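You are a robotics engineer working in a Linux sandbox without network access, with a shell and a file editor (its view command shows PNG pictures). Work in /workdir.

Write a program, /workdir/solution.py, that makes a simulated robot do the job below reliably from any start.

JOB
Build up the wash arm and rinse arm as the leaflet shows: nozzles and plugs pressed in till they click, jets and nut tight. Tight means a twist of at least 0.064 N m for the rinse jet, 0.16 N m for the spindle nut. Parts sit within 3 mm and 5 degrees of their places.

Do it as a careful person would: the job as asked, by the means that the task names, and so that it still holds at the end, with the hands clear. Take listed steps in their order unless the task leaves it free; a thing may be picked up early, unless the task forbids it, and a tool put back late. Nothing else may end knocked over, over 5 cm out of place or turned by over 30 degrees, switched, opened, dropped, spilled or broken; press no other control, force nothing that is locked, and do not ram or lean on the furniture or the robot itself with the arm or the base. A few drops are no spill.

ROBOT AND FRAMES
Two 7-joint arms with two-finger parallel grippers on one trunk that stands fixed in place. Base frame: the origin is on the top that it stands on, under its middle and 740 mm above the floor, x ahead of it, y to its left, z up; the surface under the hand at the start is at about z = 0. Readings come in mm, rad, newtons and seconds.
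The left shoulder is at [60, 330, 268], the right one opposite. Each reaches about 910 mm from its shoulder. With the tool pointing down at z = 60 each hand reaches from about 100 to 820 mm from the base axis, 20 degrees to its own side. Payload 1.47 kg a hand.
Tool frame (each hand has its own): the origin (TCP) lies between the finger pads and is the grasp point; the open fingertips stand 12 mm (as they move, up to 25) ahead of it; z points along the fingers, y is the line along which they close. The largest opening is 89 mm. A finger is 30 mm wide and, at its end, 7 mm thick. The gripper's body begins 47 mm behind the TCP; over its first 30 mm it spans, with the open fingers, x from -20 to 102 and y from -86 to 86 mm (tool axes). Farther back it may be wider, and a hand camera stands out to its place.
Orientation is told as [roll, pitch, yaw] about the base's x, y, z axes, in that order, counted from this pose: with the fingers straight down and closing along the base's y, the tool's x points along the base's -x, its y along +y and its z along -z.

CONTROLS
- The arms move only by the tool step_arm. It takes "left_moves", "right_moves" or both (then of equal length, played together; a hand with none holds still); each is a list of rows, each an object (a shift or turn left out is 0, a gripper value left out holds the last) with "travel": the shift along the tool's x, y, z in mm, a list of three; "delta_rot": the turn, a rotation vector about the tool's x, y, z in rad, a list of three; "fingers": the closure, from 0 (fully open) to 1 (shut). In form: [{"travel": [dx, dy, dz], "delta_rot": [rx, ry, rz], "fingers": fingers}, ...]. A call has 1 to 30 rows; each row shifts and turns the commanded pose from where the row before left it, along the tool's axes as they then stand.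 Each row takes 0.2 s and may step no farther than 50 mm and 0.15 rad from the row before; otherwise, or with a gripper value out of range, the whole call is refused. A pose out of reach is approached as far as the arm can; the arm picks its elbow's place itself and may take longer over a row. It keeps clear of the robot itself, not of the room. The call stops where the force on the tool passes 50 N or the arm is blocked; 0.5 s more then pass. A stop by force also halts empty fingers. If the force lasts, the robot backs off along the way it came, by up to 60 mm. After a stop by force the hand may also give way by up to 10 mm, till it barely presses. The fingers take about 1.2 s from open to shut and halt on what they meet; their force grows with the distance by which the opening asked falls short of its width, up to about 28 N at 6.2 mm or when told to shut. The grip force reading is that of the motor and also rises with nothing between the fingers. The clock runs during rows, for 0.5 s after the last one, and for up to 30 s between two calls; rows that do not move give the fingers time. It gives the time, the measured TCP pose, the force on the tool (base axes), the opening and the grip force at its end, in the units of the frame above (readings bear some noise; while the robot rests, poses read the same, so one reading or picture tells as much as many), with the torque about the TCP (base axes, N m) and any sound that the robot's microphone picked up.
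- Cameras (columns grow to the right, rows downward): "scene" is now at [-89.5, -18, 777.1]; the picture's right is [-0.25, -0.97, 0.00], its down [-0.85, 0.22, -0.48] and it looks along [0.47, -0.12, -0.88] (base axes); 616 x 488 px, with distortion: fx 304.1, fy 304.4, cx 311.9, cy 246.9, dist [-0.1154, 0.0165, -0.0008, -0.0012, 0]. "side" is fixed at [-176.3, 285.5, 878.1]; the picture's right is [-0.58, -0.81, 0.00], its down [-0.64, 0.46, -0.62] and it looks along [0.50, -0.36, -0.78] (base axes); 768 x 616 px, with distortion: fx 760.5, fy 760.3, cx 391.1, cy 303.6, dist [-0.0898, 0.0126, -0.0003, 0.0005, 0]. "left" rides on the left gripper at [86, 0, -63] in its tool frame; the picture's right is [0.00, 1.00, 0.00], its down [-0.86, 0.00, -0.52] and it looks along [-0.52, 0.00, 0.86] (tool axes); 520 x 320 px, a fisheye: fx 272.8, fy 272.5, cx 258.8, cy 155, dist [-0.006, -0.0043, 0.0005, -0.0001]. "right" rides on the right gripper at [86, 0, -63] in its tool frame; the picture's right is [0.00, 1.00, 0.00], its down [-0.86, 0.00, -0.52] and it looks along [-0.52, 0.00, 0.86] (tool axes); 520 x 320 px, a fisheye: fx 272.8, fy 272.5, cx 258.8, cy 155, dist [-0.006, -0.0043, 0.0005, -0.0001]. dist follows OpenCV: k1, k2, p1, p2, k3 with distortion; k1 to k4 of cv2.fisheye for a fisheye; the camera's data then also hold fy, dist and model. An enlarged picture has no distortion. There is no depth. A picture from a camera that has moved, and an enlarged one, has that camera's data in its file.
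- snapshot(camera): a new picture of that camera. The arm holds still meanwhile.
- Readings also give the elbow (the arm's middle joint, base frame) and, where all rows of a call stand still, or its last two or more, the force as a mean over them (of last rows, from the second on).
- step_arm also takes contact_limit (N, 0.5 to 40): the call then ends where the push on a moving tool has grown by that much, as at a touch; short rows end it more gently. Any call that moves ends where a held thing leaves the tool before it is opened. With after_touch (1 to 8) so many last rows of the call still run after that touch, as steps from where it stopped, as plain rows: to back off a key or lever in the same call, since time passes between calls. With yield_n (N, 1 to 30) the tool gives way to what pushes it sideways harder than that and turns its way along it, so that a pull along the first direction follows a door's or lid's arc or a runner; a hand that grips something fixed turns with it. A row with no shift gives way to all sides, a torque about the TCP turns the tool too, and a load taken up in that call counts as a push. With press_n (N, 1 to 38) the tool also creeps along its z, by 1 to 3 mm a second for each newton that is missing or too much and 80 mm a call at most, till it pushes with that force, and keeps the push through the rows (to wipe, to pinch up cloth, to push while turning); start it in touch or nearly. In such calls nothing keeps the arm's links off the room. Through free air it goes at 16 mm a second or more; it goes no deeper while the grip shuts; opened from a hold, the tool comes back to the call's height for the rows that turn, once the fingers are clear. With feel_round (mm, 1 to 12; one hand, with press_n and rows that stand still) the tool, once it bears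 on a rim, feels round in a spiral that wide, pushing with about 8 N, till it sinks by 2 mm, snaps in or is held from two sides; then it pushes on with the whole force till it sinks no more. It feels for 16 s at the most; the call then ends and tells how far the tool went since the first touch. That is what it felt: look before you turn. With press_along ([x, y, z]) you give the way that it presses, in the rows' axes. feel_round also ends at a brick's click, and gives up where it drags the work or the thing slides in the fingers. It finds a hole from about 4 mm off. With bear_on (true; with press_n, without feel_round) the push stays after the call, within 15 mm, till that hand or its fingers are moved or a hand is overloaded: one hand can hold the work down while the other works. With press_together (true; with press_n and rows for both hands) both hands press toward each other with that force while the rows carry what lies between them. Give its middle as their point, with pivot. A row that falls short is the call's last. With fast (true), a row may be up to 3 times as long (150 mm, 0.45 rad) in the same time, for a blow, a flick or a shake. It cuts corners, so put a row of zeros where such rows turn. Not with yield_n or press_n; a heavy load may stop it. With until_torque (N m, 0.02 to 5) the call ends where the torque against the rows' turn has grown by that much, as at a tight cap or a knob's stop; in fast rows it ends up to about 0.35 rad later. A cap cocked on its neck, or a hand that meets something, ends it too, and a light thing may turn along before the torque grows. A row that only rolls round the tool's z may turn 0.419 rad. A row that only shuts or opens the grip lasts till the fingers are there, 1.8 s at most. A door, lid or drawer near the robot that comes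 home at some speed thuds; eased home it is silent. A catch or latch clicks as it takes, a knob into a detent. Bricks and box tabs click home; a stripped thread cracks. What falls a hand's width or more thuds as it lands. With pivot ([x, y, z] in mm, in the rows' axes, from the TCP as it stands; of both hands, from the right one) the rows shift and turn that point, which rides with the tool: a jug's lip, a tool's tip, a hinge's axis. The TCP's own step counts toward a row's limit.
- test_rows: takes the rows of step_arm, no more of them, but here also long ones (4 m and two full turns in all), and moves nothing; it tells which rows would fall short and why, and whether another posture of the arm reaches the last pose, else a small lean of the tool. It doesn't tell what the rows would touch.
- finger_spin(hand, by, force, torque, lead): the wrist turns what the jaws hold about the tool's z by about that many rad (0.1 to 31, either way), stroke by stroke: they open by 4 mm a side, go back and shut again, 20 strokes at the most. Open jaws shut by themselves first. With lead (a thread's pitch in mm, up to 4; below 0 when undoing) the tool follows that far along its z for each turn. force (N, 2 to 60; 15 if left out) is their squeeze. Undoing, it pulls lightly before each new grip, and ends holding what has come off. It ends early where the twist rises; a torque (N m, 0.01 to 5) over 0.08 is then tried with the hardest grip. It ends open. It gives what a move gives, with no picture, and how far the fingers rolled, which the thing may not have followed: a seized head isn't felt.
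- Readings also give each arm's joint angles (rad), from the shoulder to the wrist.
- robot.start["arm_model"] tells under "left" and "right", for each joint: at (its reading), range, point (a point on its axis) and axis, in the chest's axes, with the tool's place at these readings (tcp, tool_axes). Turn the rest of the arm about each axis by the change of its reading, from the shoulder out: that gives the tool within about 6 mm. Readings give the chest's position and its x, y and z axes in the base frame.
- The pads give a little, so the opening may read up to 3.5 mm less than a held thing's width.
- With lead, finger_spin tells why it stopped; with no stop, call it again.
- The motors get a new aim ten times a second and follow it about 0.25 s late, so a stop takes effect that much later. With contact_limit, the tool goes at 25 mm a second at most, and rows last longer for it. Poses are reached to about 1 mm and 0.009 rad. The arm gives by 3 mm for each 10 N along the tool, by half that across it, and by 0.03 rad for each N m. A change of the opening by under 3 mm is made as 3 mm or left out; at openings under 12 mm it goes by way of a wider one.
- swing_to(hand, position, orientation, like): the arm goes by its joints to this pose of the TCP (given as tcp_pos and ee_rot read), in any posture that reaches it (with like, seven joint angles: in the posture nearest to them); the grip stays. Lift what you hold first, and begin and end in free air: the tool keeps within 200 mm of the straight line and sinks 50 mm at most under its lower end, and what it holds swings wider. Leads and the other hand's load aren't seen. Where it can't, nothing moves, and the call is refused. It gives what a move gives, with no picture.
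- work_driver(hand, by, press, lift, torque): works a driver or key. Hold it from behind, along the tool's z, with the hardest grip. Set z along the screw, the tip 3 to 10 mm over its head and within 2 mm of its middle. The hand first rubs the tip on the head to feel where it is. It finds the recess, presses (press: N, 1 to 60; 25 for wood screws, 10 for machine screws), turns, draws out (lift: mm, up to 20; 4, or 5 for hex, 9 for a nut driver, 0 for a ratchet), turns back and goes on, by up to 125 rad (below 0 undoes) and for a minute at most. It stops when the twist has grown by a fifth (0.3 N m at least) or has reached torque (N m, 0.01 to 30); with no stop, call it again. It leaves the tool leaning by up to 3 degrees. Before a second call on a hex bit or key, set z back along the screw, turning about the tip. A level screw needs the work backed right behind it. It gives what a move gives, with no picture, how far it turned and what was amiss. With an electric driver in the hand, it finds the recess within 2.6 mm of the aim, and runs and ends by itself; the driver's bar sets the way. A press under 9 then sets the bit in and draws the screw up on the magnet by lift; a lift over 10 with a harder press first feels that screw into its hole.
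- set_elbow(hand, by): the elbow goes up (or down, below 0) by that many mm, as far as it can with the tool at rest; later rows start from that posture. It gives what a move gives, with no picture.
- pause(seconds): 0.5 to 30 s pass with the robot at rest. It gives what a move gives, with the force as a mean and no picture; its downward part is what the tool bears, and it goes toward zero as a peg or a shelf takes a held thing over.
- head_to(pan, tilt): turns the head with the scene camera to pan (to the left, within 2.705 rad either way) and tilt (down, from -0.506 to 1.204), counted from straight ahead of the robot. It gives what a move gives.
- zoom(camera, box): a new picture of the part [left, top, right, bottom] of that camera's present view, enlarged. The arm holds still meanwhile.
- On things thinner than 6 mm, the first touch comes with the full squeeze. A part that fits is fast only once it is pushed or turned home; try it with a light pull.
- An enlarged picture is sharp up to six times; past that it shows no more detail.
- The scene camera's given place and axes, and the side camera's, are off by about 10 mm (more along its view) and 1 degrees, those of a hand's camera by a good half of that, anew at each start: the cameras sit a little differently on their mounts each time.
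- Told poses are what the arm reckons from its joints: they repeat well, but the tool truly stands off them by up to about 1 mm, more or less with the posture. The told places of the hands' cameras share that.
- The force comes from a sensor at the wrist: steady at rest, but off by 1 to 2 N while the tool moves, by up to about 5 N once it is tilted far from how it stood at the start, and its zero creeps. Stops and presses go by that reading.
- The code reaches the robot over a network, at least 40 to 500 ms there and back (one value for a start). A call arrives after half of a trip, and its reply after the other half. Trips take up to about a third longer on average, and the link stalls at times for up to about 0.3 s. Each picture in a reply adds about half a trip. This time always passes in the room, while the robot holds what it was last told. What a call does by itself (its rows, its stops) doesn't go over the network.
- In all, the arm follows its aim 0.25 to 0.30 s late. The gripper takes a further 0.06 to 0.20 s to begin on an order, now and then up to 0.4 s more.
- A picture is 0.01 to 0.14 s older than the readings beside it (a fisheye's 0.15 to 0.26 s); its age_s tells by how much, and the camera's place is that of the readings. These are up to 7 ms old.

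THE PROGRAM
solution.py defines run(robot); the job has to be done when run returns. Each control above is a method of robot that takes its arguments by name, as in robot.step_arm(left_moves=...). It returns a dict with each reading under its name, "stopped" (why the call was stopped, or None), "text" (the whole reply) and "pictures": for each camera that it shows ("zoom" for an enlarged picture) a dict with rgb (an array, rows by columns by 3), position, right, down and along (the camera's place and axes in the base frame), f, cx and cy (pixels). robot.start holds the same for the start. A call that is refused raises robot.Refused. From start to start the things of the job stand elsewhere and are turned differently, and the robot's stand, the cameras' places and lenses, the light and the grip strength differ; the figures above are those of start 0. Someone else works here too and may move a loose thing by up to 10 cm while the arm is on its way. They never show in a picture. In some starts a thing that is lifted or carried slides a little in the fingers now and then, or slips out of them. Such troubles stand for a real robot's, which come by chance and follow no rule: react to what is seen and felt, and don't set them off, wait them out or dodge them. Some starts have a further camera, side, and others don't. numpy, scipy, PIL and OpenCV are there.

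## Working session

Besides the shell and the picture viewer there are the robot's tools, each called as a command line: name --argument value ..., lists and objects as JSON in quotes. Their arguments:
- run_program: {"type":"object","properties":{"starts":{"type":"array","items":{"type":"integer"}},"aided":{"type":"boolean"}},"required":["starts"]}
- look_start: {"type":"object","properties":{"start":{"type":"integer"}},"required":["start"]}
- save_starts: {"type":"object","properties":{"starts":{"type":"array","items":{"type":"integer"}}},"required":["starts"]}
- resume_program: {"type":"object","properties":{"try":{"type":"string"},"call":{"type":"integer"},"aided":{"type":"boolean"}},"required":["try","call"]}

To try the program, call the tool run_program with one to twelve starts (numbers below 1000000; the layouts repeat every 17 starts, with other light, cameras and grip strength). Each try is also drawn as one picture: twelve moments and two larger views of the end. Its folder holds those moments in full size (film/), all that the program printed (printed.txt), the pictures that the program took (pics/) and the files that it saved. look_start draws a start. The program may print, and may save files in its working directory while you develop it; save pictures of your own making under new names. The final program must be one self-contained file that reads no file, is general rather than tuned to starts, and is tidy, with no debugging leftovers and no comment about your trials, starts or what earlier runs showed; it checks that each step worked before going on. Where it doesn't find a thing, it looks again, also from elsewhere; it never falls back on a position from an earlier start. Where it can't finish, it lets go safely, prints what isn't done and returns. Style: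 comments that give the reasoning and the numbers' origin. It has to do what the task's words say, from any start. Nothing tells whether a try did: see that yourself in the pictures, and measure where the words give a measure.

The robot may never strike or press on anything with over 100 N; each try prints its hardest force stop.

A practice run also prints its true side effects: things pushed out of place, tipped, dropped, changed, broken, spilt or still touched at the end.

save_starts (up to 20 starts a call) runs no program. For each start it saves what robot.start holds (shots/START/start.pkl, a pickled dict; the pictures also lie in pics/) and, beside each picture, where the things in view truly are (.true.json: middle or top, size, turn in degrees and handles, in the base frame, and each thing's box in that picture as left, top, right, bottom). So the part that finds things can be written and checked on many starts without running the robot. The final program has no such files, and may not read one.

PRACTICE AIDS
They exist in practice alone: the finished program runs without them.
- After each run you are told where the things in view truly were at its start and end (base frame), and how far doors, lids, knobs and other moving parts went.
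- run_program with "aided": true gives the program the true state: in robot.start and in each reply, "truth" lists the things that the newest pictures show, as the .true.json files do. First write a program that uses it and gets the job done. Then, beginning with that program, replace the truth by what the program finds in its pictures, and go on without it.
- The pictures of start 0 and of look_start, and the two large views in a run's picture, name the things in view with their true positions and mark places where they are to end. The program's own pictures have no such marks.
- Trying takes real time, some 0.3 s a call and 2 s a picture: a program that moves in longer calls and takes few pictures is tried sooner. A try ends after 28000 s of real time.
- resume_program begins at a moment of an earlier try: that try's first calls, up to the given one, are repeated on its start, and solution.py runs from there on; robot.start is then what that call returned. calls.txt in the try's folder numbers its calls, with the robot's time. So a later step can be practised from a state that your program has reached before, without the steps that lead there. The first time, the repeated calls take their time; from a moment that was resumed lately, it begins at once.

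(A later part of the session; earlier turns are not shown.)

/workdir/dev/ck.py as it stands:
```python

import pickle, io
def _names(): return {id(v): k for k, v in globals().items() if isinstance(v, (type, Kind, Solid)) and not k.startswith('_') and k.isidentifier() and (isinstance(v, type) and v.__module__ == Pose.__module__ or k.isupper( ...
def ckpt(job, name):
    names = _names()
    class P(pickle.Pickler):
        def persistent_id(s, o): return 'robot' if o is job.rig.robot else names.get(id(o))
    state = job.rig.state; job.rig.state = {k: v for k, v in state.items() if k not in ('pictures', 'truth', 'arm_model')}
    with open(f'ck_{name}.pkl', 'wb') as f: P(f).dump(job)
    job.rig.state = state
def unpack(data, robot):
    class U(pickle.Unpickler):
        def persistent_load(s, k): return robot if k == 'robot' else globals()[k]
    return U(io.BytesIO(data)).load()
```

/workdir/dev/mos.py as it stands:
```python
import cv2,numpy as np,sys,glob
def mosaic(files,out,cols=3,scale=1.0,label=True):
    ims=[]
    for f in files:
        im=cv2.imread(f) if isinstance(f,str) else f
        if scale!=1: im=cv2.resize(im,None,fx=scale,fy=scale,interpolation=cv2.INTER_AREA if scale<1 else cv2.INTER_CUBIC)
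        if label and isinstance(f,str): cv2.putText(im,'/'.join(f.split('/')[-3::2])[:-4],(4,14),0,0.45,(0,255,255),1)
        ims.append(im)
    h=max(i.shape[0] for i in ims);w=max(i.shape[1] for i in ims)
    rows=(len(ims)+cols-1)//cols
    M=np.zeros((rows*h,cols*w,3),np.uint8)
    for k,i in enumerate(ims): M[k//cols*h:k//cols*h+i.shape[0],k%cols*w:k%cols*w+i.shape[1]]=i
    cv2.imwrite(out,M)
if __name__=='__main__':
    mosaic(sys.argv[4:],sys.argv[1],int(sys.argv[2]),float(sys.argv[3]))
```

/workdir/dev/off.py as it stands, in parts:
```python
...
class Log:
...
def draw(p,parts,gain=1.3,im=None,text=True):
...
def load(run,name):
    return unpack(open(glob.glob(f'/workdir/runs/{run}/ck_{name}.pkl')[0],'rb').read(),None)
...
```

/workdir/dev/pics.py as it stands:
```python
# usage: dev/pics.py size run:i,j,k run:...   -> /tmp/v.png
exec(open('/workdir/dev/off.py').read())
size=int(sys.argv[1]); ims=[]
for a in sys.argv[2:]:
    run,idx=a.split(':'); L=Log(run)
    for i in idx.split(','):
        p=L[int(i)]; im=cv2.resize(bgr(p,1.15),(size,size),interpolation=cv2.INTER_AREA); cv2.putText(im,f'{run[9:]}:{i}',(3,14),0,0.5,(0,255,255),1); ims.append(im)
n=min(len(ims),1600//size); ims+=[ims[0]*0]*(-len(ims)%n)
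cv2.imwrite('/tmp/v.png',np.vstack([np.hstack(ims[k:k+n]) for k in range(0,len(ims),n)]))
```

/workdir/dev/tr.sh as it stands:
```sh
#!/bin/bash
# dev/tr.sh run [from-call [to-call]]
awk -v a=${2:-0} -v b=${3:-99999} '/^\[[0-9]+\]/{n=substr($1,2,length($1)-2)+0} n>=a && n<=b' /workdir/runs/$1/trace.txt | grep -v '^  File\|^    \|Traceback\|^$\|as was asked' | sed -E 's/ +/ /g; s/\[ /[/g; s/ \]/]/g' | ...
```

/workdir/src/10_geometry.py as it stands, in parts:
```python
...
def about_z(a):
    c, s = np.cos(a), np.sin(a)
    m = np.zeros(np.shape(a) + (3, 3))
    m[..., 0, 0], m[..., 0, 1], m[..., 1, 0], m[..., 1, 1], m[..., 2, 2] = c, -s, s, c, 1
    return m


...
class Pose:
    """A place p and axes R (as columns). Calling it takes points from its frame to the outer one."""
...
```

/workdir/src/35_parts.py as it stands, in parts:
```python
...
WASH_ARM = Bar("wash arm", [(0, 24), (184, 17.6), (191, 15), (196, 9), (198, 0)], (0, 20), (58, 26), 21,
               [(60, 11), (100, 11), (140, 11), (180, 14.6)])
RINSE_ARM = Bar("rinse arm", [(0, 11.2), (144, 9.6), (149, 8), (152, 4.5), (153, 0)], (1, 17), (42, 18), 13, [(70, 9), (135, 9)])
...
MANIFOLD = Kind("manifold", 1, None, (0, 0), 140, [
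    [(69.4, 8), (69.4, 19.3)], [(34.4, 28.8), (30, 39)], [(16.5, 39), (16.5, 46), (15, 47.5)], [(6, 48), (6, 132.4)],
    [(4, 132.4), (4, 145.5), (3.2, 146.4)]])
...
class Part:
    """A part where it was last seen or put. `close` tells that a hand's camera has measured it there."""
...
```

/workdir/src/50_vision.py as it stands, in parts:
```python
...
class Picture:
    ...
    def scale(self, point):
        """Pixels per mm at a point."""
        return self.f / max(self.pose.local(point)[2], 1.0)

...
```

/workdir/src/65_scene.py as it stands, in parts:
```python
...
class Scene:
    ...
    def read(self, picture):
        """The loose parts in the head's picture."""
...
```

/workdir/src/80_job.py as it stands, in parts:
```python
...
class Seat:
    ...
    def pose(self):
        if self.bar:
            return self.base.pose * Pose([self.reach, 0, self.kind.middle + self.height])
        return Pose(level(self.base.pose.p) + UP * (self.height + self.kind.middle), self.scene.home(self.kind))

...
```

```bash
cd /workdir && for s in 0 1 2 3 4 5 6 9 14 15; do echo "== $s"; grep -h "TROUBLE" runs/030_start$s/trace.txt | sed -E 's/ None$//; s/TROUBLE //' | cut -c1-130 | head -14; done
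```

```text
== 0
[248] wash nozzle at +60 mm Trouble("the fingers didn't shut on the wash nozzle")
[1083] rinse arm Trouble('no rinse arm is to be had')
[1113] rinse arm Trouble("the manifold isn't where it was")
[1276] rinse jet at +70 mm Trouble("the rinse jet didn't come tight")
[1369] rinse jet at +70 mm Trouble("the rinse jet didn't come tight")
[1604] rinse jet at +135 mm Trouble('no rinse jet is to be had')
[1731] rinse jet at +135 mm Trouble('no rinse jet is to be had')
[1861] rinse jet at +135 mm Trouble('no rinse jet is to be had')
[2019] rinse jet at +135 mm Trouble('no rinse jet is to be had')
[2176] rinse jet at +135 mm Trouble('no rinse jet is to be had')
[2326] rinse jet at +135 mm Trouble('no rinse jet is to be had')
[2475] rinse jet at +135 mm Trouble('no rinse jet is to be had')
[2625] rinse jet at +135 mm Trouble('no rinse jet is to be had')
== 1
[124] seal ring Trouble("the seal ring doesn't go down the spindle")
[220] seal ring Trouble('no seal ring is to be had')
[319] seal ring Trouble('no seal ring is to be had')
[421] seal ring Trouble('no seal ring is to be had')
[524] seal ring Trouble('no seal ring is to be had')
[625] seal ring Trouble('no seal ring is to be had')
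[730] seal ring Trouble('no seal ring is to be had')
[833] seal ring Trouble('no seal ring is to be had')
== 2
[245] wash arm Dropped('stopped in row 3 (left hand): the held thing left the tool; the commanded pose is now the measured one')
[628] wash nozzle at +140 mm Dropped('stopped in row 5 (left hand): the held thing left the tool; the commanded pose is now the me
[1047] wash nozzle at -140 mm Trouble('no wash nozzle is to be had')
[1161] wash nozzle at -140 mm Trouble('no wash nozzle is to be had')
[1278] wash nozzle at -140 mm Trouble('no wash nozzle is to be had')
[1394] wash nozzle at -140 mm Trouble('no wash nozzle is to be had')
[1511] wash nozzle at -140 mm Trouble('no wash nozzle is to be had')
[1628] wash nozzle at -140 mm Trouble('no wash nozzle is to be had')
[1745] wash nozzle at -140 mm Trouble('no wash nozzle is to be had')
[1862] wash nozzle at -140 mm Trouble('no wash nozzle is to be had')
== 3
[546] wash nozzle at +140 mm Trouble("the wash nozzle isn't where it should be")
[763] wash nozzle at -60 mm Trouble("the wash arm isn't where it should be")
[1109] wash nozzle at -60 mm Trouble('no wash nozzle is to be had')
[1447] wash nozzle at -60 mm Trouble('no wash nozzle is to be had')
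[1769] wash nozzle at -60 mm Trouble('no wash nozzle is to be had')
[2089] wash nozzle at -60 mm Trouble('no wash nozzle is to be had')
[2414] wash nozzle at -60 mm Trouble('no wash nozzle is to be had')
[2733] wash nozzle at -60 mm Trouble('no wash nozzle is to be had')
[3054] wash nozzle at -60 mm Trouble('no wash nozzle is to be had')
== 4
[225] wash arm Dropped('stopped in row 2 (left hand): the held thing left the tool; the commanded pose is now the measured one')
[950] end plug at +180 mm Trouble("the wash arm isn't where it was")
[1005] end plug at +180 mm Trouble("the wash arm isn't where it was")
== 5
[579] wash nozzle at -60 mm Trouble('the wash nozzle has slid in the fingers')
[697] wash nozzle at -60 mm Trouble("the wash nozzle isn't where it should be")
[718] wash nozzle at -60 mm NoWay('neither hand can take the wash nozzle where it is')
[733] wash nozzle at -60 mm NoWay('neither hand can take the wash nozzle where it is')
[749] wash nozzle at -60 mm NoWay('neither hand can take the wash nozzle where it is')
[764] wash nozzle at -60 mm NoWay('neither hand can take the wash nozzle where it is')
[780] wash nozzle at -60 mm NoWay('neither hand can take the wash nozzle where it is')
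[795] wash nozzle at -60 mm NoWay('neither hand can take the wash nozzle where it is')
== 6
[291] bearing bush Trouble('no bearing bush is to be had')
[389] bearing bush Trouble('no bearing bush is to be had')
[734] wash nozzle at +100 mm Trouble("the wash nozzle didn't click")
[755] wash nozzle at +100 mm NoWay('neither hand can take the wash nozzle where it is')
[771] wash nozzle at +100 mm NoWay('neither hand can take the wash nozzle where it is')
[787] wash nozzle at +100 mm NoWay('neither hand can take the wash nozzle where it is')
[802] wash nozzle at +100 mm NoWay('neither hand can take the wash nozzle where it is')
[818] wash nozzle at +100 mm NoWay('neither hand can take the wash nozzle where it is')
[834] wash nozzle at +100 mm NoWay('neither hand can take the wash nozzle where it is')
[850] wash nozzle at +100 mm NoWay('neither hand can take the wash nozzle where it is')
== 9
[817] wash nozzle at -100 mm Trouble("the wash arm isn't where it should be")
[1149] wash nozzle at -100 mm Trouble('no wash nozzle is to be had')
[1458] wash nozzle at -100 mm Trouble('no wash nozzle is to be had')
[1752] wash nozzle at -100 mm Trouble('no wash nozzle is to be had')
[2045] wash nozzle at -100 mm Trouble('no wash nozzle is to be had')
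[2350] wash nozzle at -100 mm Trouble('no wash nozzle is to be had')
[2367] wash nozzle at -100 mm Trouble("the wash nozzle isn't where it should be")
[2657] wash nozzle at -100 mm Trouble('no wash nozzle is to be had')
== 14
[892] wash nozzle at -100 mm Trouble('the wash nozzle has slid in the fingers')
[1096] wash nozzle at -140 mm Trouble("the wash nozzle didn't click")
[1465] spacer sleeve Dropped('stopped in row 7 (right hand): the held thing left the tool; the commanded pose is now the measured 
== 15
[306] bearing bush Trouble("the fingers didn't shut on the bearing bush")
[406] bearing bush Trouble('no bearing bush is to be had')
[1250] rinse arm Trouble("the rinse arm doesn't go over the spindle's end")
[1285] rinse arm Trouble("the rinse arm isn't where it was seen")
[1301] rinse arm Trouble("the rinse arm isn't where it was seen")
[1318] rinse arm Trouble("the rinse arm isn't where it was seen")
[1358] rinse arm Trouble("the rinse arm doesn't go over the spindle's end")
[1568] rinse jet at +135 mm Trouble("the rinse jet didn't come tight")
[1590] rinse jet at +135 mm NoWay('neither hand can take the rinse jet where it is')
[1606] rinse jet at +135 mm NoWay('neither hand can take the rinse jet where it is')
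[1623] rinse jet at +135 mm NoWay('neither hand can take the rinse jet where it is')
[1639] rinse jet at +135 mm NoWay('neither hand can take the rinse jet where it is')
[1655] rinse jet at +135 mm NoWay('neither hand can take the rinse jet where it is')
[1675] rinse jet at +135 mm NoWay('neither hand can take the rinse jet where it is')
```

```bash
cd /workdir && W=210 dev/tr.sh 030_start0 1195 1420 | grep -v "in hand\|touched\| grip\|swing" | cut -c1-230
```

```text
[1195] slid? [-1.04 0.24 1.96] [0.01 12.7 0.01] 0.89
[1198] lower 51.6 -> 8 False [-0.2 0.11 8.33] [-0.8 -0.5 -0.4]
[1199] lower 8.3 -> -6 True [0.2 0.11 2.43] [-0.2 -0.2 0.2]
[1209] inspect [440.28 -415.45 19.47] [jet[436.9 -408.7 18.3] t90 a61 s0.90]
[1209] take right jet[436.9 -408.7 18.3] t90 a61 s0.90 lean 30.0 (-60, 0, 21) spot [-1. 0. 23.] 33 2.35
[1213] refit jet[436.9 -408.7 18.3] t90 a61 s0.90 by [-0.18 0.15 -0.01] [-0.03 0.02 -0.09] 0.9 pic 178
[1220] put down at [290.09 -205.59 22.]
[1230] lower 49.7 -> 8 False [-0.18 0.71 8.53] [0.3 -0.7 -0.2]
[1232] lower 8.5 -> -6 True [-0.08 -0.49 1.43] [0.6 -0.2 0.9]
[1237] refit jet[290.1 -205.6 22.] t0 a60 s0.90 by [0.3 -0.94 -0.] [0.03 -0.04 0.83] 0.72 pic 180
[1237] take right jet[290.4 -206.5 22.] t0 a61 s0.90 lean 0.0 (0, 0, 21) spot [0. 0. 21.] 33 2.05
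[1240] refit jet[290.4 -206.5 22.] t0 a61 s0.90 by [0.01 0.12 -0.] [0. -0. -0.28] 0.81 pic 181
[1247] take left rinse[370.8 -100.6 116.] t0 a0 s0.84 lean 0.0 (0, 0, 19.4) spot [-135. 0. 18.5] 39.4 1.43
[1258] take left rinse[370.8 -100.6 116.] t0 a0 s0.84 lean 0.0 (0, 0, 19.4) spot [-135. 0. 18.5] 39.4 1.43
[1263] refit rinse[370.8 -100.6 116.] t0 a0 s0.84 by [-0.09 -0.47 -0.07] [0.07 -1.65 -0.29] 0.64 pic 182
[1268] swivel [-0.07 1.65 0.29]
[1272] refit rinse[370.7 -101. 115.9] t0 a0 s0.84 by [0.82 -1.22 -0.] [-0. 0.01 -0.78] 0.7 pic 183
[1274] lower 40.6 -> 13.5 False [-0. -0.21 13.18] [-0.1 -0.6 0.]
[1275] lower 13.2 -> 0 True [0.2 0.29 5.78] [-0.3 -0.6 0.9]
[1276] spin 3.665 2 [1.9 0.39 10.58]
[1276] TROUBLE rinse jet at +70 mm Trouble("the rinse jet didn't come tight") None
[1277] in recovery: Dropped('stopped in row 2 (right hand): the held thing left the tool; the commanded pose is now the measured one')
[1291] on seat? [1.51 2.31 12.96] 0.12745228905899425 pic 184
[1298] refit manifold[370.8 -100.6 0.] t0 a0 s0.84 by [-0.7 -0.96 0.] [-0.04 0.04 -0.02] 0.84 pic -1
[1298] survey manifold[370.8 -100.6 0.] t0 a0 s0.84 [top[293.9 -523.2 4.] t0 a0 s0.92?, nut[494.4 -347.9 26.7] t0 a15 s0.84?, jet[339.4 -493. 10.4] t90 a27 s0.79?, jet[272. -389. 19.] t180 a-180 s0.79?, jet[176
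[1307] inspect [176.25 -336.11 13.99] [jet[177.3 -335.9 14.8] t1 a6 s0.91]
[1307] take right jet[177.3 -335.9 14.8] t1 a6 s0.91 lean 14.0 (15, 0, 21) spot [0. -0. 15.5] 33 2.28
[1319] refit jet[177.3 -335.9 14.8] t1 a6 s0.91 by [-0.02 0.13 -0.] [-0.02 -0.02 0.04] 0.9 pic 194
[1325] put down at [290.09 -205.59 22.]
[1330] lower 50.2 -> 8 False [0.29 -0.82 7.13] [-0.4 -0.6 -0.6]
[1332] lower 7.1 -> -6 True [0.59 0.38 1.33] [-0.7 -0.3 0.5]
[1337] refit jet[290.1 -205.6 22.] t0 a141 s0.91 by [1.16 -0.09 -0.] [0.02 0.03 -2.] 0.85 pic 196
[1337] take right jet[291.2 -205.7 22.] t0 a139 s0.91 lean 0.0 (0, 0, 21) spot [0. 0. 21.] 33 1.77
[1340] refit jet[291.2 -205.7 22.] t0 a139 s0.91 by [-0.09 0.15 -0.] [0. -0.01 -0.3] 0.79 pic 197
[1347] take left rinse[371.5 -102.3 115.9] t0 a0 s0.84 lean 0.0 (0, 0, 19.4) spot [-135. 0. 18.5] 39.4 1.36
[1353] take left rinse[371.5 -102.3 115.9] t0 a0 s0.84 lean 0.0 (0, 0, 19.4) spot [-135. 0. 18.5] 39.4 1.36
[1356] refit rinse[371.5 -102.3 115.9] t0 a0 s0.84 by [-0.34 -0.02 -0.06] [0.02 -2.2 -0.7] 0.69 pic 198
[1360] swivel [-0.01 2.19 0.6]
[1364] refit rinse[371.2 -102.3 115.9] t0 a0 s0.84 by [-0.13 1.23 -0.] [0. 0.01 1.18] 0.56 pic 199
[1367] lower 41.3 -> 13.5 False [-0.22 0.39 13.04] [-0.3 -0.5 -0.1]
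[1368] lower 13.0 -> 0 True [0.18 -0.41 3.14] [-0.6 -0.9 0.1]
[1369] >> heard: thud
[1369] spin 3.491 2 [0.48 0.59 0.64]
[1369] TROUBLE rinse jet at +70 mm Trouble("the rinse jet didn't come tight") None
[1383] on seat? [0.34 1.01 0.58] 0.14622617675577906 pic 200
[1390] refit manifold[370.8 -100.6 0.] t0 a0 s0.84 by [-0.88 -0.93 0.] [-0.05 0.03 0.03] 0.82 pic -1
[1390] survey manifold[370.8 -100.6 0.] t0 a0 s0.84 [top[293.9 -523.2 4.] t0 a0 s0.93?, nut[494.3 -347.9 26.7] t0 a15 s0.84?, jet[272. -389. 19.] t180 a-180 s0.78?, jet[339.6 -492.9 10.4] t90 a27 s0.76?]
[1396] inspect [271.95 -388.97 19.] [jet[270.7 -387.3 22.1] t0 a-0 s0.81]
[1396] take right jet[270.7 -387.3 22.1] t0 a-0 s0.81 lean 0.0 (0, 0, 21) spot [0. 0. 21.] 33 2.14
[1403] refit jet[270.7 -387.3 22.1] t0 a-0 s0.81 by [-0.57 -0.08 -0.] [-0.01 -0.02 0.09] 0.85 pic 210
[1409] take left rinse[371. -101. 115.9] t0 a2 s0.84 lean 0.0 (0, 0, 19.4) spot [-135. 0. 18.5] 39.4 2.03
[1412] refit rinse[371. -101. 115.9] t0 a2 s0.84 by [-0.12 -0.22 -0.07] [0.09 -1.96 -0.82] 0.7 pic 211
[1416] swivel [-0.07 1.95 -0.36]
```

```bash
cd /workdir && W=260 dev/tr.sh 030_start0 1500 1610 | grep -v "in hand\|touched\| grip\|swing" | cut -c1-260; ls runs/030_start0/film
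```

```text
[1509] refit rinse[369.1 -101. 115.8] t0 a0 s0.84 by [2.9 -0.97 -0.] [-0. -0. -0.04] 0.7 pic 221
[1511] lower 39.7 -> 13.5 False [-0.49 0.4 13.62] [-0.2 -0.1 -0.3]
[1512] lower 13.6 -> 0 True [-0.69 0.9 4.72] [-1.1 -0.2 0.5]
[1513] spin 18.151 7 [-1.19 0.4 1.52]
[1514] STOP finger_spin the twist at the wrist rose to the torque asked for
[1514] spin 3.194 4 [-1.59 0.5 0.32]
[1519] refit jet[302. -102.3 129.3] t0 a-150 s0.90 by [-0.95 0.19 -0.51] [0.11 -1.07 0.07] 0.79 pic 222
[1522] ===== rinse jet at +135 mm t 2621 real 4367 cpu 88 None
[1532] refit manifold[370.8 -100.6 0.] t0 a0 s0.84 by [-1.22 -1.05 0.] [-0.06 0.03 0.05] 0.82 pic -1
[1532] survey manifold[370.8 -100.6 0.] t0 a0 s0.84 [top[293.9 -523.3 4.] t0 a0 s0.93?, nut[494.2 -347.9 26.7] t0 a15 s0.85?]
[1536] sweep [469.9 -0.42 15.] [spacer[551.6 69.9 14.] t90 a-14 s0.82?]
[1539] sweep [299.9 -0.58 15.] []
[1542] sweep [129.9 -0.74 15.] [nut[61.8 2.8 17.8] t105 a-15 s0.60?]
[1545] sweep [470.08 -200.42 15.] [jet[546. -176. 18.4] t90 a146 s0.70?]
[1551] inspect [546. -175.97 18.4] [jet[551.3 -174.8 10.5] t90 a86 s0.81]
[1551] blocker of jet[551.3 -174.8 10.5] t90 a86 s0.81 : None
[1554] sweep [300.08 -200.58 15.] []
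[1557] sweep [130.08 -200.74 15.] []
[1562] sweep [469.71 199.58 15.] []
[1565] sweep [299.71 199.42 15.] []
[1569] sweep [129.71 199.26 15.] []
[1574] sweep [470.27 -400.42 15.] []
[1577] sweep [300.27 -400.58 15.] []
[1581] sweep [130.27 -400.74 15.] []
[1587] sweep [469.53 399.58 15.] []
[1590] sweep [299.53 399.42 15.] []
[1593] sweep [129.53 399.26 15.] []
[1598] sweep [470.45 -600.42 15.] []
[1601] sweep [300.45 -600.58 15.] []
[1604] sweep [130.45 -600.74 15.] []
[1604] TROUBLE rinse jet at +135 mm Trouble('no rinse jet is to be had') None
00_0s.png
01_73s.png
02_194s.png
03_378s.png
04_718s.png
05_980s.png
06_1489s.png
07_2064s.png
08_2579s.png
09_3010s.png
10_3701s.png
11_4246s.png
```

```bash
cd /workdir && python3 - <<'E'
import pickle,numpy as np
M=pickle.load(open('runs/030_start0/moves.pkl','rb'))
for m in M:
    if m[0] in (1276,1277,1369): print(m[0],m[1],m[2] if m[1]=='finger_spin' else '', '\n', '\n'.join(l for l in m[4].split('\n') if not l.startswith(('left_j','left_e','right_j','right_elb','chest','head'))) [:1100]); print({k:v for k,v in m[3].items() if k in('stopped','strokes','fingers rolled')})
E
grep -n "spin" runs/030_start{0,4,14,15}/trace.txt | grep -v "spindle\|STOP" | cut -c1-110; python3 dev/pics.py 520 030_start0:183,184,199,200
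```

```text
1276 finger_spin {'hand': 'right', 'by': 24, 'force': 15, 'torque': 0.14, 'lead': 1.25} 
 time_s: 2064.2
left_tcp_pos: [235.3, -101.5, 135.4]
left_contact_force: [-1.2, 1.1, 1.7]
left_mean force: [-1.31, 1.04, 1.87]
left_torque: [-0.17, -0.17, 0.04]
left_gripper_width: 19.1
left_gripper_force: 28.2
right_tcp_pos: [443.4, -102.4, 161.0]
right_ee_rot: [-0.014, 0.007, -2.016]
right_contact_force: [0.0, -0.8, 0.5]
right_mean force: [0.29, -0.98, 1.15]
right_torque: [0.1, -0.08, -0.03]
right_gripper_width: 15.7
right_gripper_force: 27.5
fingers rolled: 3.665
strokes: 2
stopped: the grip shut on nothing
{'stopped': 'the grip shut on nothing', 'fingers rolled': 3.665, 'strokes': 2}
1369 finger_spin {'hand': 'right', 'by': 24, 'force': 15, 'torque': 0.14, 'lead': 1.25} 
 time_s: 2222.3
left_tcp_pos: [236.5, -102.8, 135.7]
left_contact_force: [-1.0, 1.3, 1.1]
left_mean force: [-0.99, 1.17, 1.13]
left_torque: [-0.18, -0.12, 0.03]
left_gripper_width: 19.1
left_gripper_force: 27.5
right_tcp_pos: [441.5, -98.6, 151.0]
right_ee_rot: [-0.005, 0.004, -2.18]
right_contact_force: [-0.4, -0.7, 0.3]
right_mean force: [-0.28, -0.54, 0.19]
right_torque: [0.13, -0.05, -0.03]
right_gripper_width: 0.0
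right_gripper_force: 22.4
heard: thud
fingers rolled: 3.491
strokes: 2
stopped: the grip shut on nothing
{'stopped': 'the grip shut on nothing', 'fingers rolled': 3.491, 'strokes': 2}
runs/030_start0/trace.txt:530:[1276]    spin 3.665 2 [ 1.9   0.39 10.58]
runs/030_start0/trace.txt:567:[1369]    spin 3.491 2 [0.48 0.59 0.64]
runs/030_start0/trace.txt:590:[1436]    spin 20.944 7 [1.8  0.67 2.2 ]
runs/030_start0/trace.txt:592:[1437]    spin 2.443 3 [ 1.7  -0.13  1.  ]
runs/030_start0/trace.txt:620:[1513]    spin 18.151 7 [-1.19  0.4   1.52]
runs/030_start0/trace.txt:622:[1514]    spin 3.194 4 [-1.59  0.5   0.32]
runs/030_start4/trace.txt:474:[1185]    spin 17.977 7 [-0.85 -1.21  1.2 ]
runs/030_start4/trace.txt:476:[1186]    spin 2.426 3 [-1.25 -1.01  0.4 ]
runs/030_start4/trace.txt:496:[1242]    spin 18.884 9 [ 0.55  0.5  -0.02]
runs/030_start4/trace.txt:513:[1286]    spin 17.628 7 [ 0.22 -0.93  2.22]
runs/030_start4/trace.txt:515:[1287]    spin 2.426 3 [ 0.32 -0.93  1.32]
runs/030_start4/trace.txt:545:[1362]    spin 18.989 8 [-1.5   0.7   0.08]
runs/030_start4/trace.txt:571:[1425]    spin 17.802 7 [ 0.67 -0.43  7.51]
runs/030_start4/trace.txt:572:[1426]    spin 15.708 6 [-0.73 -0.33  5.71]
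runs/030_start4/trace.txt:574:[1427]    spin 4.049 4 [ 0.37 -0.73  5.31]
runs/030_start14/trace.txt:627:[1593]    spin 18.675 7 [ 0.12 -0.35  1.19]
runs/030_start14/trace.txt:629:[1594]    spin 3.019 4 [-0.08 -0.25  0.69]
runs/030_start14/trace.txt:647:[1659]    spin 18.675 7 [-0.65 -0.94  1.99]
runs/030_start14/trace.txt:649:[1660]    spin 3.159 4 [-0.75 -0.94  0.59]
runs/030_start14/trace.txt:667:[1712]    spin 17.802 7 [-0.86 -1.08 -0.11]
runs/030_start14/trace.txt:669:[1713]    spin 0.716 2 [-0.76 -0.78 -0.51]
runs/030_start14/trace.txt:686:[1767]    spin 16.93 6 [-0.06  0.54  0.58]
runs/030_start14/trace.txt:688:[1768]    spin 1.641 3 [ 0.34  0.84 -0.22]
runs/030_start14/trace.txt:715:[1847]    spin 20.246 7 [-0.17 -0.2   5.01]
runs/030_start14/trace.txt:716:[1848]    spin 15.708 6 [-0.07  0.9   2.11]
runs/030_start14/trace.txt:718:[1849]    spin 1.501 3 [-0.07  0.1   1.31]
runs/030_start15/trace.txt:552:[1471]    spin 20.769 7 [0.75 0.57 3.56]
runs/030_start15/trace.txt:554:[1472]    spin 3.194 5 [0.85 0.97 2.46]
runs/030_start15/trace.txt:572:[1517]    spin 19.042 8 [-0.25 -0.03  0.36]
runs/030_start15/trace.txt:591:[1568]    spin 11.694 4 [-0.67 -0.39 -1.35]
```

View /tmp/v.png

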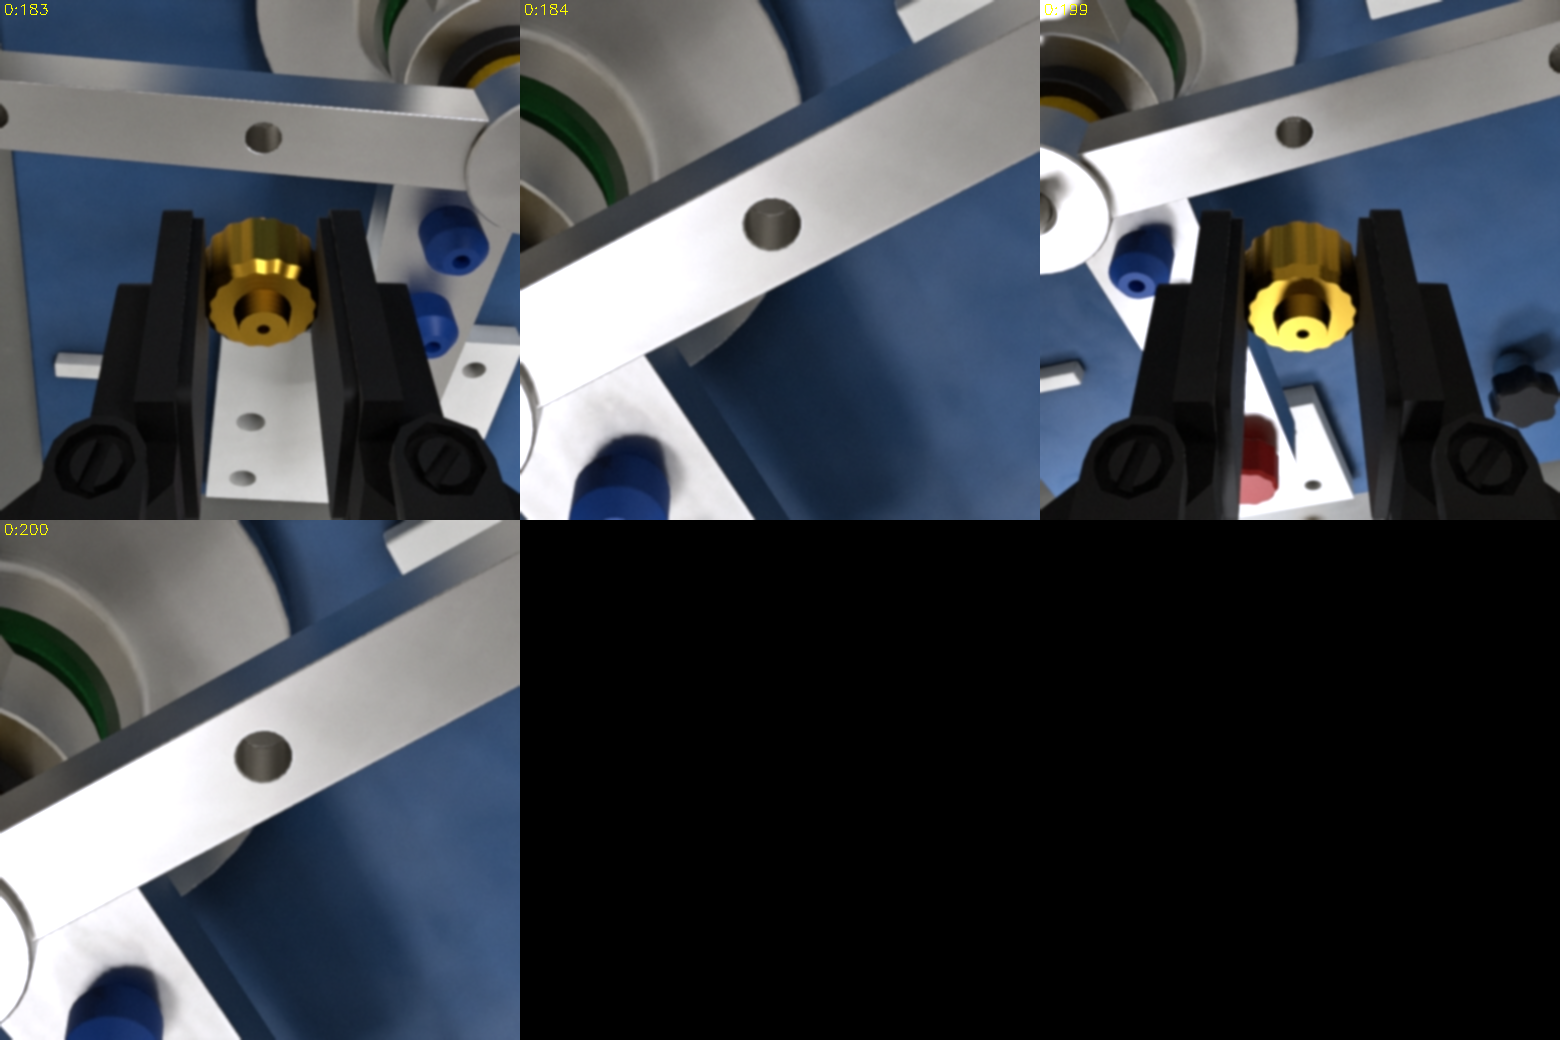

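```bash
cd /workdir && cat > /tmp/b.py <<'E'
import pickle,sys,re,numpy as np
for s in sys.argv[2:]:
    M=pickle.load(open(f'/workdir/runs/030_start{s}/moves.pkl','rb')); T={}
    for m in M:
        t=m[3].get('truth')
        if t and m[1]=='zoom':
            for th in (t if isinstance(t,list) else t['things']):
                if th['name']==sys.argv[1]+' arm': T[m[0]]=th
    for l in open(f'/workdir/runs/030_start{s}/trace.txt'):
        m=re.match(r'\[(\d+)\]\s+refit '+sys.argv[1]+r'\[(.*?)\] t(\d+) a(\S+) .* by \[(.*?)\] \[(.*?)\] (\S+)',l)
        if m and int(m[1]) in T and float(m[2].split()[2])>60:
            th=T[int(m[1])]; p=np.array(m[2].split(),float)+np.array(m[5].split(),float)
            print(s,m[1],'est',p.round(1),'rot',np.array(m[6].split(),float),m[7],'| true',th['centre'],th['yaw'],th['tilt'])
E
python3 /tmp/b.py rinse 0 4 14 15 | cut -c1-130; python3 /tmp/b.py wash 4 | cut -c1-130
```

```text
0 1167 est [ 370.7 -100.4  115.1] rot [ 0.07  0.73 -0.15] 0.66 | true [371.0, -100.0, 116.0] 180.0 0
0 1263 est [ 370.7 -101.1  115.9] rot [ 0.07 -1.65 -0.29] 0.64 | true [371.0, -100.0, 116.0] 180.0 0
0 1272 est [ 371.5 -102.2  115.9] rot [-0.    0.01 -0.78] 0.7 | true [371.0, -101.0, 116.0] 180.0 1
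0 1356 est [ 371.2 -102.3  115.8] rot [ 0.02 -2.2  -0.7 ] 0.69 | true [371.0, -101.0, 116.0] -180.0 0
0 1364 est [ 371.1 -101.1  115.9] rot [0.   0.01 1.18] 0.56 | true [371.0, -101.0, 116.0] -180.0 2
0 1412 est [ 370.9 -101.2  115.8] rot [ 0.09 -1.96 -0.82] 0.7 | true [371.0, -101.0, 116.0] -179.0 0
0 1432 est [ 369.4 -101.1  115.8] rot [-0.    0.    0.22] 0.61 | true [371.0, -101.0, 116.0] -180.0 2
0 1491 est [ 369.1 -100.9  115.8] rot [-0.03  1.76 -0.49] 0.81 | true [370.0, -101.0, 116.0] -180.0 0
0 1509 est [ 372.  -102.   115.8] rot [-0.   -0.   -0.04] 0.7 | true [370.0, -101.0, 116.0] -179.0 1
4 1149 est [304.8 -62.6 115. ] rot [ 0.41 -0.93 -0.01] 0.62 | true [305.0, -63.0, 116.0] -5.0 0
4 1172 est [304.6 -63.4 115.8] rot [-0.15 -1.05  0.33] 0.76 | true [305.0, -63.0, 116.0] -5.0 0
4 1180 est [305.6 -62.1 115.8] rot [0.   0.01 0.33] 0.68 | true [304.0, -63.0, 116.0] -6.0 1
4 1222 est [305.5 -62.1 115.8] rot [ 0.07  0.13 -0.58] 0.77 | true [304.0, -63.0, 116.0] -6.0 0
4 1238 est [303.7 -63.7 115.8] rot [-0.   -0.01  0.09] 0.82 | true [304.0, -63.0, 116.0] -5.0 0
4 1275 est [303.4 -63.  115.7] rot [-0.05 -0.03  0.14] 0.72 | true [304.0, -63.0, 116.0] -5.0 0
4 1282 est [304.6 -61.1 115.6] rot [ 0.    0.01 -0.54] 0.74 | true [304.0, -63.0, 116.0] -6.0 0
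4 1350 est [304.6 -62.3 115.6] rot [0.19 1.29 0.55] 0.7 | true [304.0, -63.0, 116.0] -6.0 3
4 1358 est [305.9 -63.7 115.6] rot [ 0.    0.01 -0.15] 0.67 | true [304.0, -63.0, 116.0] -6.0 1
14 1562 est [369.8  -1.  114.6] rot [ 0.07 -1.4   0.31] 0.61 | true [371.0, 0.0, 116.0] -178.0 0
14 1580 est [370.6  -0.4 115.9] rot [ 0.04 -0.99  0.71] 0.64 | true [371.0, 0.0, 116.0] -178.0 0
14 1588 est [371.1   0.8 115.9] rot [0.   0.01 1.08] 0.53 | true [371.0, 0.0, 116.0] -179.0 1
14 1638 est [370.5   1.2 115.9] rot [-0.03  0.33 -1.57] 0.71 | true [371.0, 0.0, 116.0] -179.0 0
14 1654 est [370.7   1.3 115.9] rot [ 0.   -0.01  0.56] 0.75 | true [371.0, 1.0, 116.0] -179.0 0
14 1696 est [369.6   0.9 115.8] rot [ 0.01 -0.24 -0.24] 0.63 | true [371.0, 1.0, 116.0] -179.0 0
14 1708 est [371.    0.7 115.8] rot [-0.    0.02  0.26] 0.71 | true [371.0, 1.0, 116.0] -179.0 0
14 1748 est [371.2   0.5 115.8] rot [ 0.12  0.74 -0.47] 0.73 | true [371.0, 1.0, 116.0] -179.0 1
14 1763 est [370.8   0.5 115.7] rot [0.   0.   0.24] 0.85 | true [371.0, 1.0, 116.0] -179.0 1
15 1442 est [370.9  -0.4 115.9] rot [-0.31  0.79  0.15] 0.69 | true [370.0, 0.0, 116.0] 0.0 0
15 1458 est [370.2  -0.4 115.8] rot [-0.06 -0.64  0.26] 0.75 | true [370.0, 0.0, 116.0] 0.0 0
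15 1467 est [3.703e+02 3.000e-01 1.158e+02] rot [-0.   -0.    0.17] 0.79 | true [370.0, 0.0, 116.0] 0.0 0
15 1505 est [3.705e+02 2.000e-01 1.157e+02] rot [-0.01  0.77  0.23] 0.74 | true [370.0, 1.0, 116.0] 0.0 0
15 1514 est [370.5  -0.  115.8] rot [-0.   -0.01 -0.26] 0.61 | true [370.0, 0.0, 116.0] 0.0 0
15 1551 est [370.2  -0.5 115.6] rot [-0.   -0.15  0.14] 0.76 | true [370.0, 0.0, 116.0] 0.0 0
15 1565 est [370.8  -0.5 115.6] rot [-0.   -0.    0.02] 0.84 | true [370.0, 0.0, 116.0] 0.0 0
4 273 est [304.6 -63.8  68.6] rot [ 0.2  -0.67  0.2 ] 0.78 | true [304.0, -63.0, 69.0] -95.0 0
4 394 est [306.3 -63.7  69.1] rot [-0.31  0.12  0.24] 0.78 | true [304.0, -63.0, 69.0] -95.0 0
4 402 est [304.3 -63.6  69.1] rot [ 0.01 -0.    0.69] 0.86 | true [304.0, -63.0, 69.0] -94.0 0
4 449 est [305.3 -64.3  69.1] rot [ 0.12  0.05 -0.12] 0.78 | true [303.0, -64.0, 69.0] -94.0 0
4 463 est [303.7 -64.3  69.1] rot [ 0.  -0.   0.4] 1.0 | true [304.0, -64.0, 69.0] -95.0 0
4 593 est [305.2 -64.3  69.2] rot [-0.48  0.13 -0.22] 0.84 | true [303.0, -64.0, 69.0] -95.0 0
4 600 est [303.1 -62.7  69.2] rot [ 0.01 -0.    0.34] 0.73 | true [303.0, -64.0, 69.0] -95.0 0
4 673 est [302.3 -63.2  69.2] rot [ 0.24 -0.08  0.39] 0.8 | true [303.0, -64.0, 69.0] -94.0 0
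4 682 est [303.4 -63.1  69.1] rot [-0.01  0.01 -0.39] 0.93 | true [302.0, -64.0, 69.0] -95.0 0
4 755 est [302.4 -63.1  69.1] rot [-0.29 -0.05  0.63] 0.81 | true [302.0, -64.0, 69.0] -95.0 0
4 765 est [303.8 -63.1  69.1] rot [-0.01  0.   -0.56] 0.97 | true [302.0, -64.0, 69.0] -95.0 0
4 829 est [302.4 -63.   69.1] rot [ 0.03 -0.08  0.32] 0.81 | true [303.0, -63.0, 69.0] -95.0 0
4 836 est [304.1 -63.9  69.1] rot [-0.02  0.   -0.35] 0.82 | true [303.0, -63.0, 69.0] -95.0 0
4 889 est [302.6 -63.   69.1] rot [-0.24 -0.03  0.12] 0.81 | true [303.0, -63.0, 69.0] -96.0 0
4 898 est [304.6 -64.7  69.1] rot [ 0.    0.   -0.04] 0.83 | true [303.0, -63.0, 69.0] -95.0 0
4 943 est [305.3 -64.9  69.1] rot [ 0.7  -0.06  0.71] 0.94 | true [303.0, -63.0, 69.0] -95.0 0
4 950 est [307.2 -64.1  69.1] rot [-0.    0.    0.46] 0.37 | true [303.0, -63.0, 69.0] -94.0 0
4 996 est [305.7 -65.   69.1] rot [0.03 0.   0.26] 0.95 | true [303.0, -63.0, 69.0] -94.0 0
4 1005 est [303.7 -64.9  69.1] rot [ 0.   -0.    0.05] 0.28 | true [303.0, -63.0, 69.0] -95.0 0
4 1055 est [305.  -65.   69.1] rot [ 0.05 -0.03  0.24] 0.87 | true [303.0, -63.0, 69.0] -95.0 0
4 1064 est [302.8 -62.1  69.1] rot [-0.   -0.    0.47] 0.87 | true [303.0, -63.0, 69.0] -95.0 0
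```

```bash
cd /workdir && cat > /tmp/d.py <<'E'
exec(open('/workdir/dev/off.py').read())
ims=[]
for run,i,p,yaw in (('030_start0',182,[371,-100,116],0),('030_start0',198,[371,-101,116],0),('030_start4',173,[305,-63,116],-5)):
    L=Log(run); P=L[i]; a=Part(RINSE_ARM,Pose(p,about_z(np.radians(yaw))))
    im=draw(P,[a],1.1,text=False); ims.append(cv2.resize(im,(530,530),interpolation=cv2.INTER_AREA))
    print(P.pose.p, P.rgb.shape, P.scale(a.pose([-135,0,8])))
cv2.imwrite('/tmp/v.png',np.hstack(ims))
E
python3 /tmp/d.py; grep -h "^\[[0-9]*\] \(left\|right\|head\|bench\)" runs/030_start{0,4}/trace.txt | cut -c1-160
```

```text
[155.34 -97.01 262.65] (520, 520, 3) 3.2665930779311134
[156.84 -98.02 263.55] (520, 520, 3) 3.2632212375850265
[ 91.38 -40.71 252.2 ] (520, 520, 3) 3.2845674838878898
[32] left [ 5.13  6.89  1.89 -0.63 -0.02 -0.12  0.35 -9.52 -3.83] 0.08231953508489198 6 [1.   0.99 0.93]
[54] right [-3.2  -0.56 -9.96  0.11  0.18  0.05  5.37 -3.65 -3.23] 0.05871415618968712 6 [0.9  0.87 0.82]
[58] bench [ 369.99 -100.52    0.  ] 0.000925383055625506 -1.4008598384054949
[64] head [9.45 7.08 7.53] [ 0.72 -0.01  2.1 ] 0.6643299781273763 [0.97 1.01 0.99]
[28] left [ 0.98  1.42 10.8  -0.25 -0.48 -0.19 -3.67 -5.23 -2.07] 0.051307468625751085 6 [0.91 0.84 0.8 ]
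[46] right [-0.41  3.45 11.7   0.31  0.08  1.26 -4.01  7.49 -2.69] 0.06598292956978646 5 [0.85 0.84 0.81]
[52] bench [320.11 -49.97   0.  ] 0.0002324787805956241 0.18711602674090955
[58] head [ 1.68 12.13 13.17] [ 1.15 -0.33  0.18] 0.6848724951222808 [0.91 0.86 0.84]
```

View /tmp/v.png

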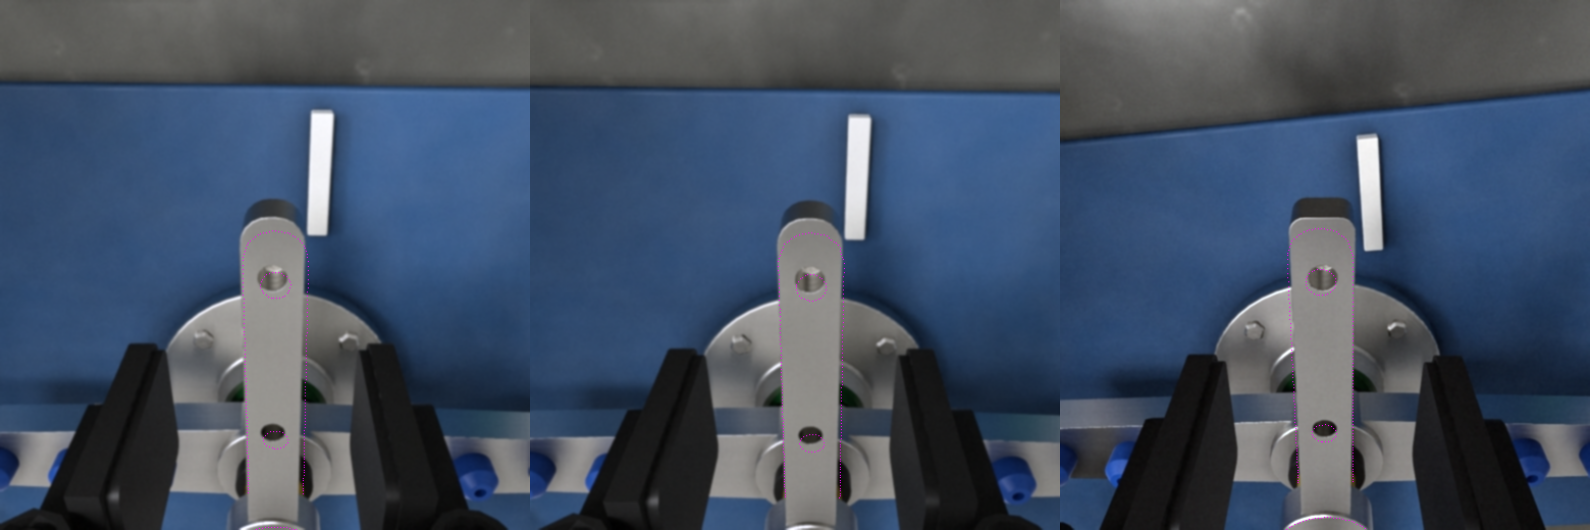

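```bash
cd /workdir && cat > /tmp/d.py <<'E'
exec(open('/workdir/dev/off.py').read())
ims=[]
for run,i,p,yaw in (('030_start0',182,[371,-100,116],0),('030_start0',183,[371,-101,116],0)):
    L=Log(run); P=L[i]; a=Part(RINSE_ARM,Pose(p,about_z(np.radians(yaw))))
    print([t for t in P.meta['truth']] if isinstance(P.meta['truth'],list) else P.meta['truth'])
    w=Part(WASH_ARM,Pose([p[0],p[1],69],about_z(np.radians(yaw+90)))); m=Part(MANIFOLD,Pose([p[0],p[1],0],about_z(np.radians(yaw))))
    im=draw(P,[a,w,m],1.1,text=False); ims.append(cv2.resize(im,(800,800),interpolation=cv2.INTER_CUBIC))
cv2.imwrite('/tmp/v.png',np.hstack(ims))
E
python3 /tmp/d.py | cut -c1-900; python3 - <<'E'
import json
for n in range(17):
    T=json.load(open(f'/workdir/shots/{n}/pics/000_scene.true.json'))['things']
    print(n,[(t['name'][:6],t['size']) for t in T if t['name'] in('rinse arm','wash arm','manifold')])
E
```

```text
[{'name': 'arm manifold', 'centre': [371.0, -101.0, 77.0], 'size': [140.0, 140.0, 138.0], 'yaw': -90.0, 'tilt': 0, 'foot_top_z': [8.0, 146.0]}, {'name': 'seal ring', 'centre': [371.0, -101.0, 43.0], 'size': [54.0, 51.0, 8.0], 'yaw': 90.0, 'tilt': 0, 'foot_top_z': [39.0, 48.0]}, {'name': 'thrust washer', 'centre': [372.0, -101.0, 52.0], 'size': [46.0, 44.0, 8.0], 'yaw': 59.0, 'tilt': 0, 'foot_top_z': [48.0, 56.0]}, {'name': 'wash arm', 'centre': [370.0, -101.0, 69.0], 'size': [396.0, 58.0, 26.0], 'yaw': 90.0, 'tilt': 0, 'foot_top_z': [56.0, 82.0]}, {'name': 'bearing bush', 'centre': [370.0, -101.0, 76.0], 'size': [38.0, 36.0, 31.0], 'yaw': 138.0, 'tilt': 0, 'foot_top_z': [60.0, 91.0]}, {'name': 'spacer sleeve', 'centre': [371.0, -100.0, 99.0], 'size': [28.0, 27.0, 16.0], 'yaw': 1.0, 'tilt': 0, 'foot_top_z': [91.0, 107.0]}, {'name': 'rinse arm', 'centre': [371.0, -100.0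, 116.0], 'size': [3
[{'name': 'arm manifold', 'centre': [371.0, -101.0, 77.0], 'size': [140.0, 140.0, 138.0], 'yaw': -90.0, 'tilt': 0, 'foot_top_z': [8.0, 146.0]}, {'name': 'seal ring', 'centre': [371.0, -101.0, 43.0], 'size': [54.0, 51.0, 8.0], 'yaw': 90.0, 'tilt': 0, 'foot_top_z': [39.0, 48.0]}, {'name': 'thrust washer', 'centre': [372.0, -101.0, 52.0], 'size': [46.0, 44.0, 8.0], 'yaw': 59.0, 'tilt': 0, 'foot_top_z': [48.0, 56.0]}, {'name': 'wash arm', 'centre': [370.0, -101.0, 69.0], 'size': [396.0, 58.0, 26.0], 'yaw': 90.0, 'tilt': 0, 'foot_top_z': [56.0, 82.0]}, {'name': 'bearing bush', 'centre': [370.0, -101.0, 76.0], 'size': [38.0, 36.0, 31.0], 'yaw': 138.0, 'tilt': 0, 'foot_top_z': [60.0, 91.0]}, {'name': 'spacer sleeve', 'centre': [371.0, -101.0, 99.0], 'size': [28.0, 27.0, 16.0], 'yaw': 0.0, 'tilt': 1, 'foot_top_z': [91.0, 107.0]}, {'name': 'rinse arm', 'centre': [371.0, -101.0, 116.0], 'size': [3
0 [('wash a', [396.0, 58.0, 26.0]), ('rinse ', [306.0, 42.0, 18.0])]
1 [('wash a', [396.0, 58.0, 26.0]), ('rinse ', [306.0, 42.0, 18.0])]
2 [('wash a', [396.0, 58.0, 26.0]), ('rinse ', [306.0, 42.0, 18.0])]
3 [('wash a', [396.0, 58.0, 26.0]), ('rinse ', [306.0, 42.0, 18.0])]
4 [('wash a', [396.0, 58.0, 26.0]), ('rinse ', [306.0, 42.0, 18.0])]
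5 [('wash a', [396.0, 58.0, 26.0]), ('rinse ', [306.0, 42.0, 18.0])]
6 [('wash a', [396.0, 58.0, 26.0]), ('rinse ', [306.0, 42.0, 18.0])]
7 [('wash a', [396.0, 58.0, 26.0]), ('rinse ', [306.0, 42.0, 18.0])]
8 [('wash a', [396.0, 58.0, 26.0]), ('rinse ', [306.0, 42.0, 18.0])]
9 [('wash a', [396.0, 58.0, 26.0]), ('rinse ', [306.0, 42.0, 18.0])]
10 [('wash a', [396.0, 58.0, 26.0]), ('rinse ', [306.0, 42.0, 18.0])]
11 [('wash a', [396.0, 58.0, 26.0]), ('rinse ', [306.0, 42.0, 18.0])]
12 [('wash a', [396.0, 58.0, 26.0]), ('rinse ', [306.0, 42.0, 18.0])]
13 [('wash a', [396.0, 58.0, 26.0]), ('rinse ', [306.0, 42.0, 18.0])]
14 [('wash a', [396.0, 58.0, 26.0]), ('rinse ', [306.0, 42.0, 18.0])]
15 [('wash a', [396.0, 58.0, 26.0]), ('rinse ', [306.0, 42.0, 18.0])]
16 [('wash a', [396.0, 58.0, 26.0]), ('rinse ', [306.0, 42.0, 18.0])]
```

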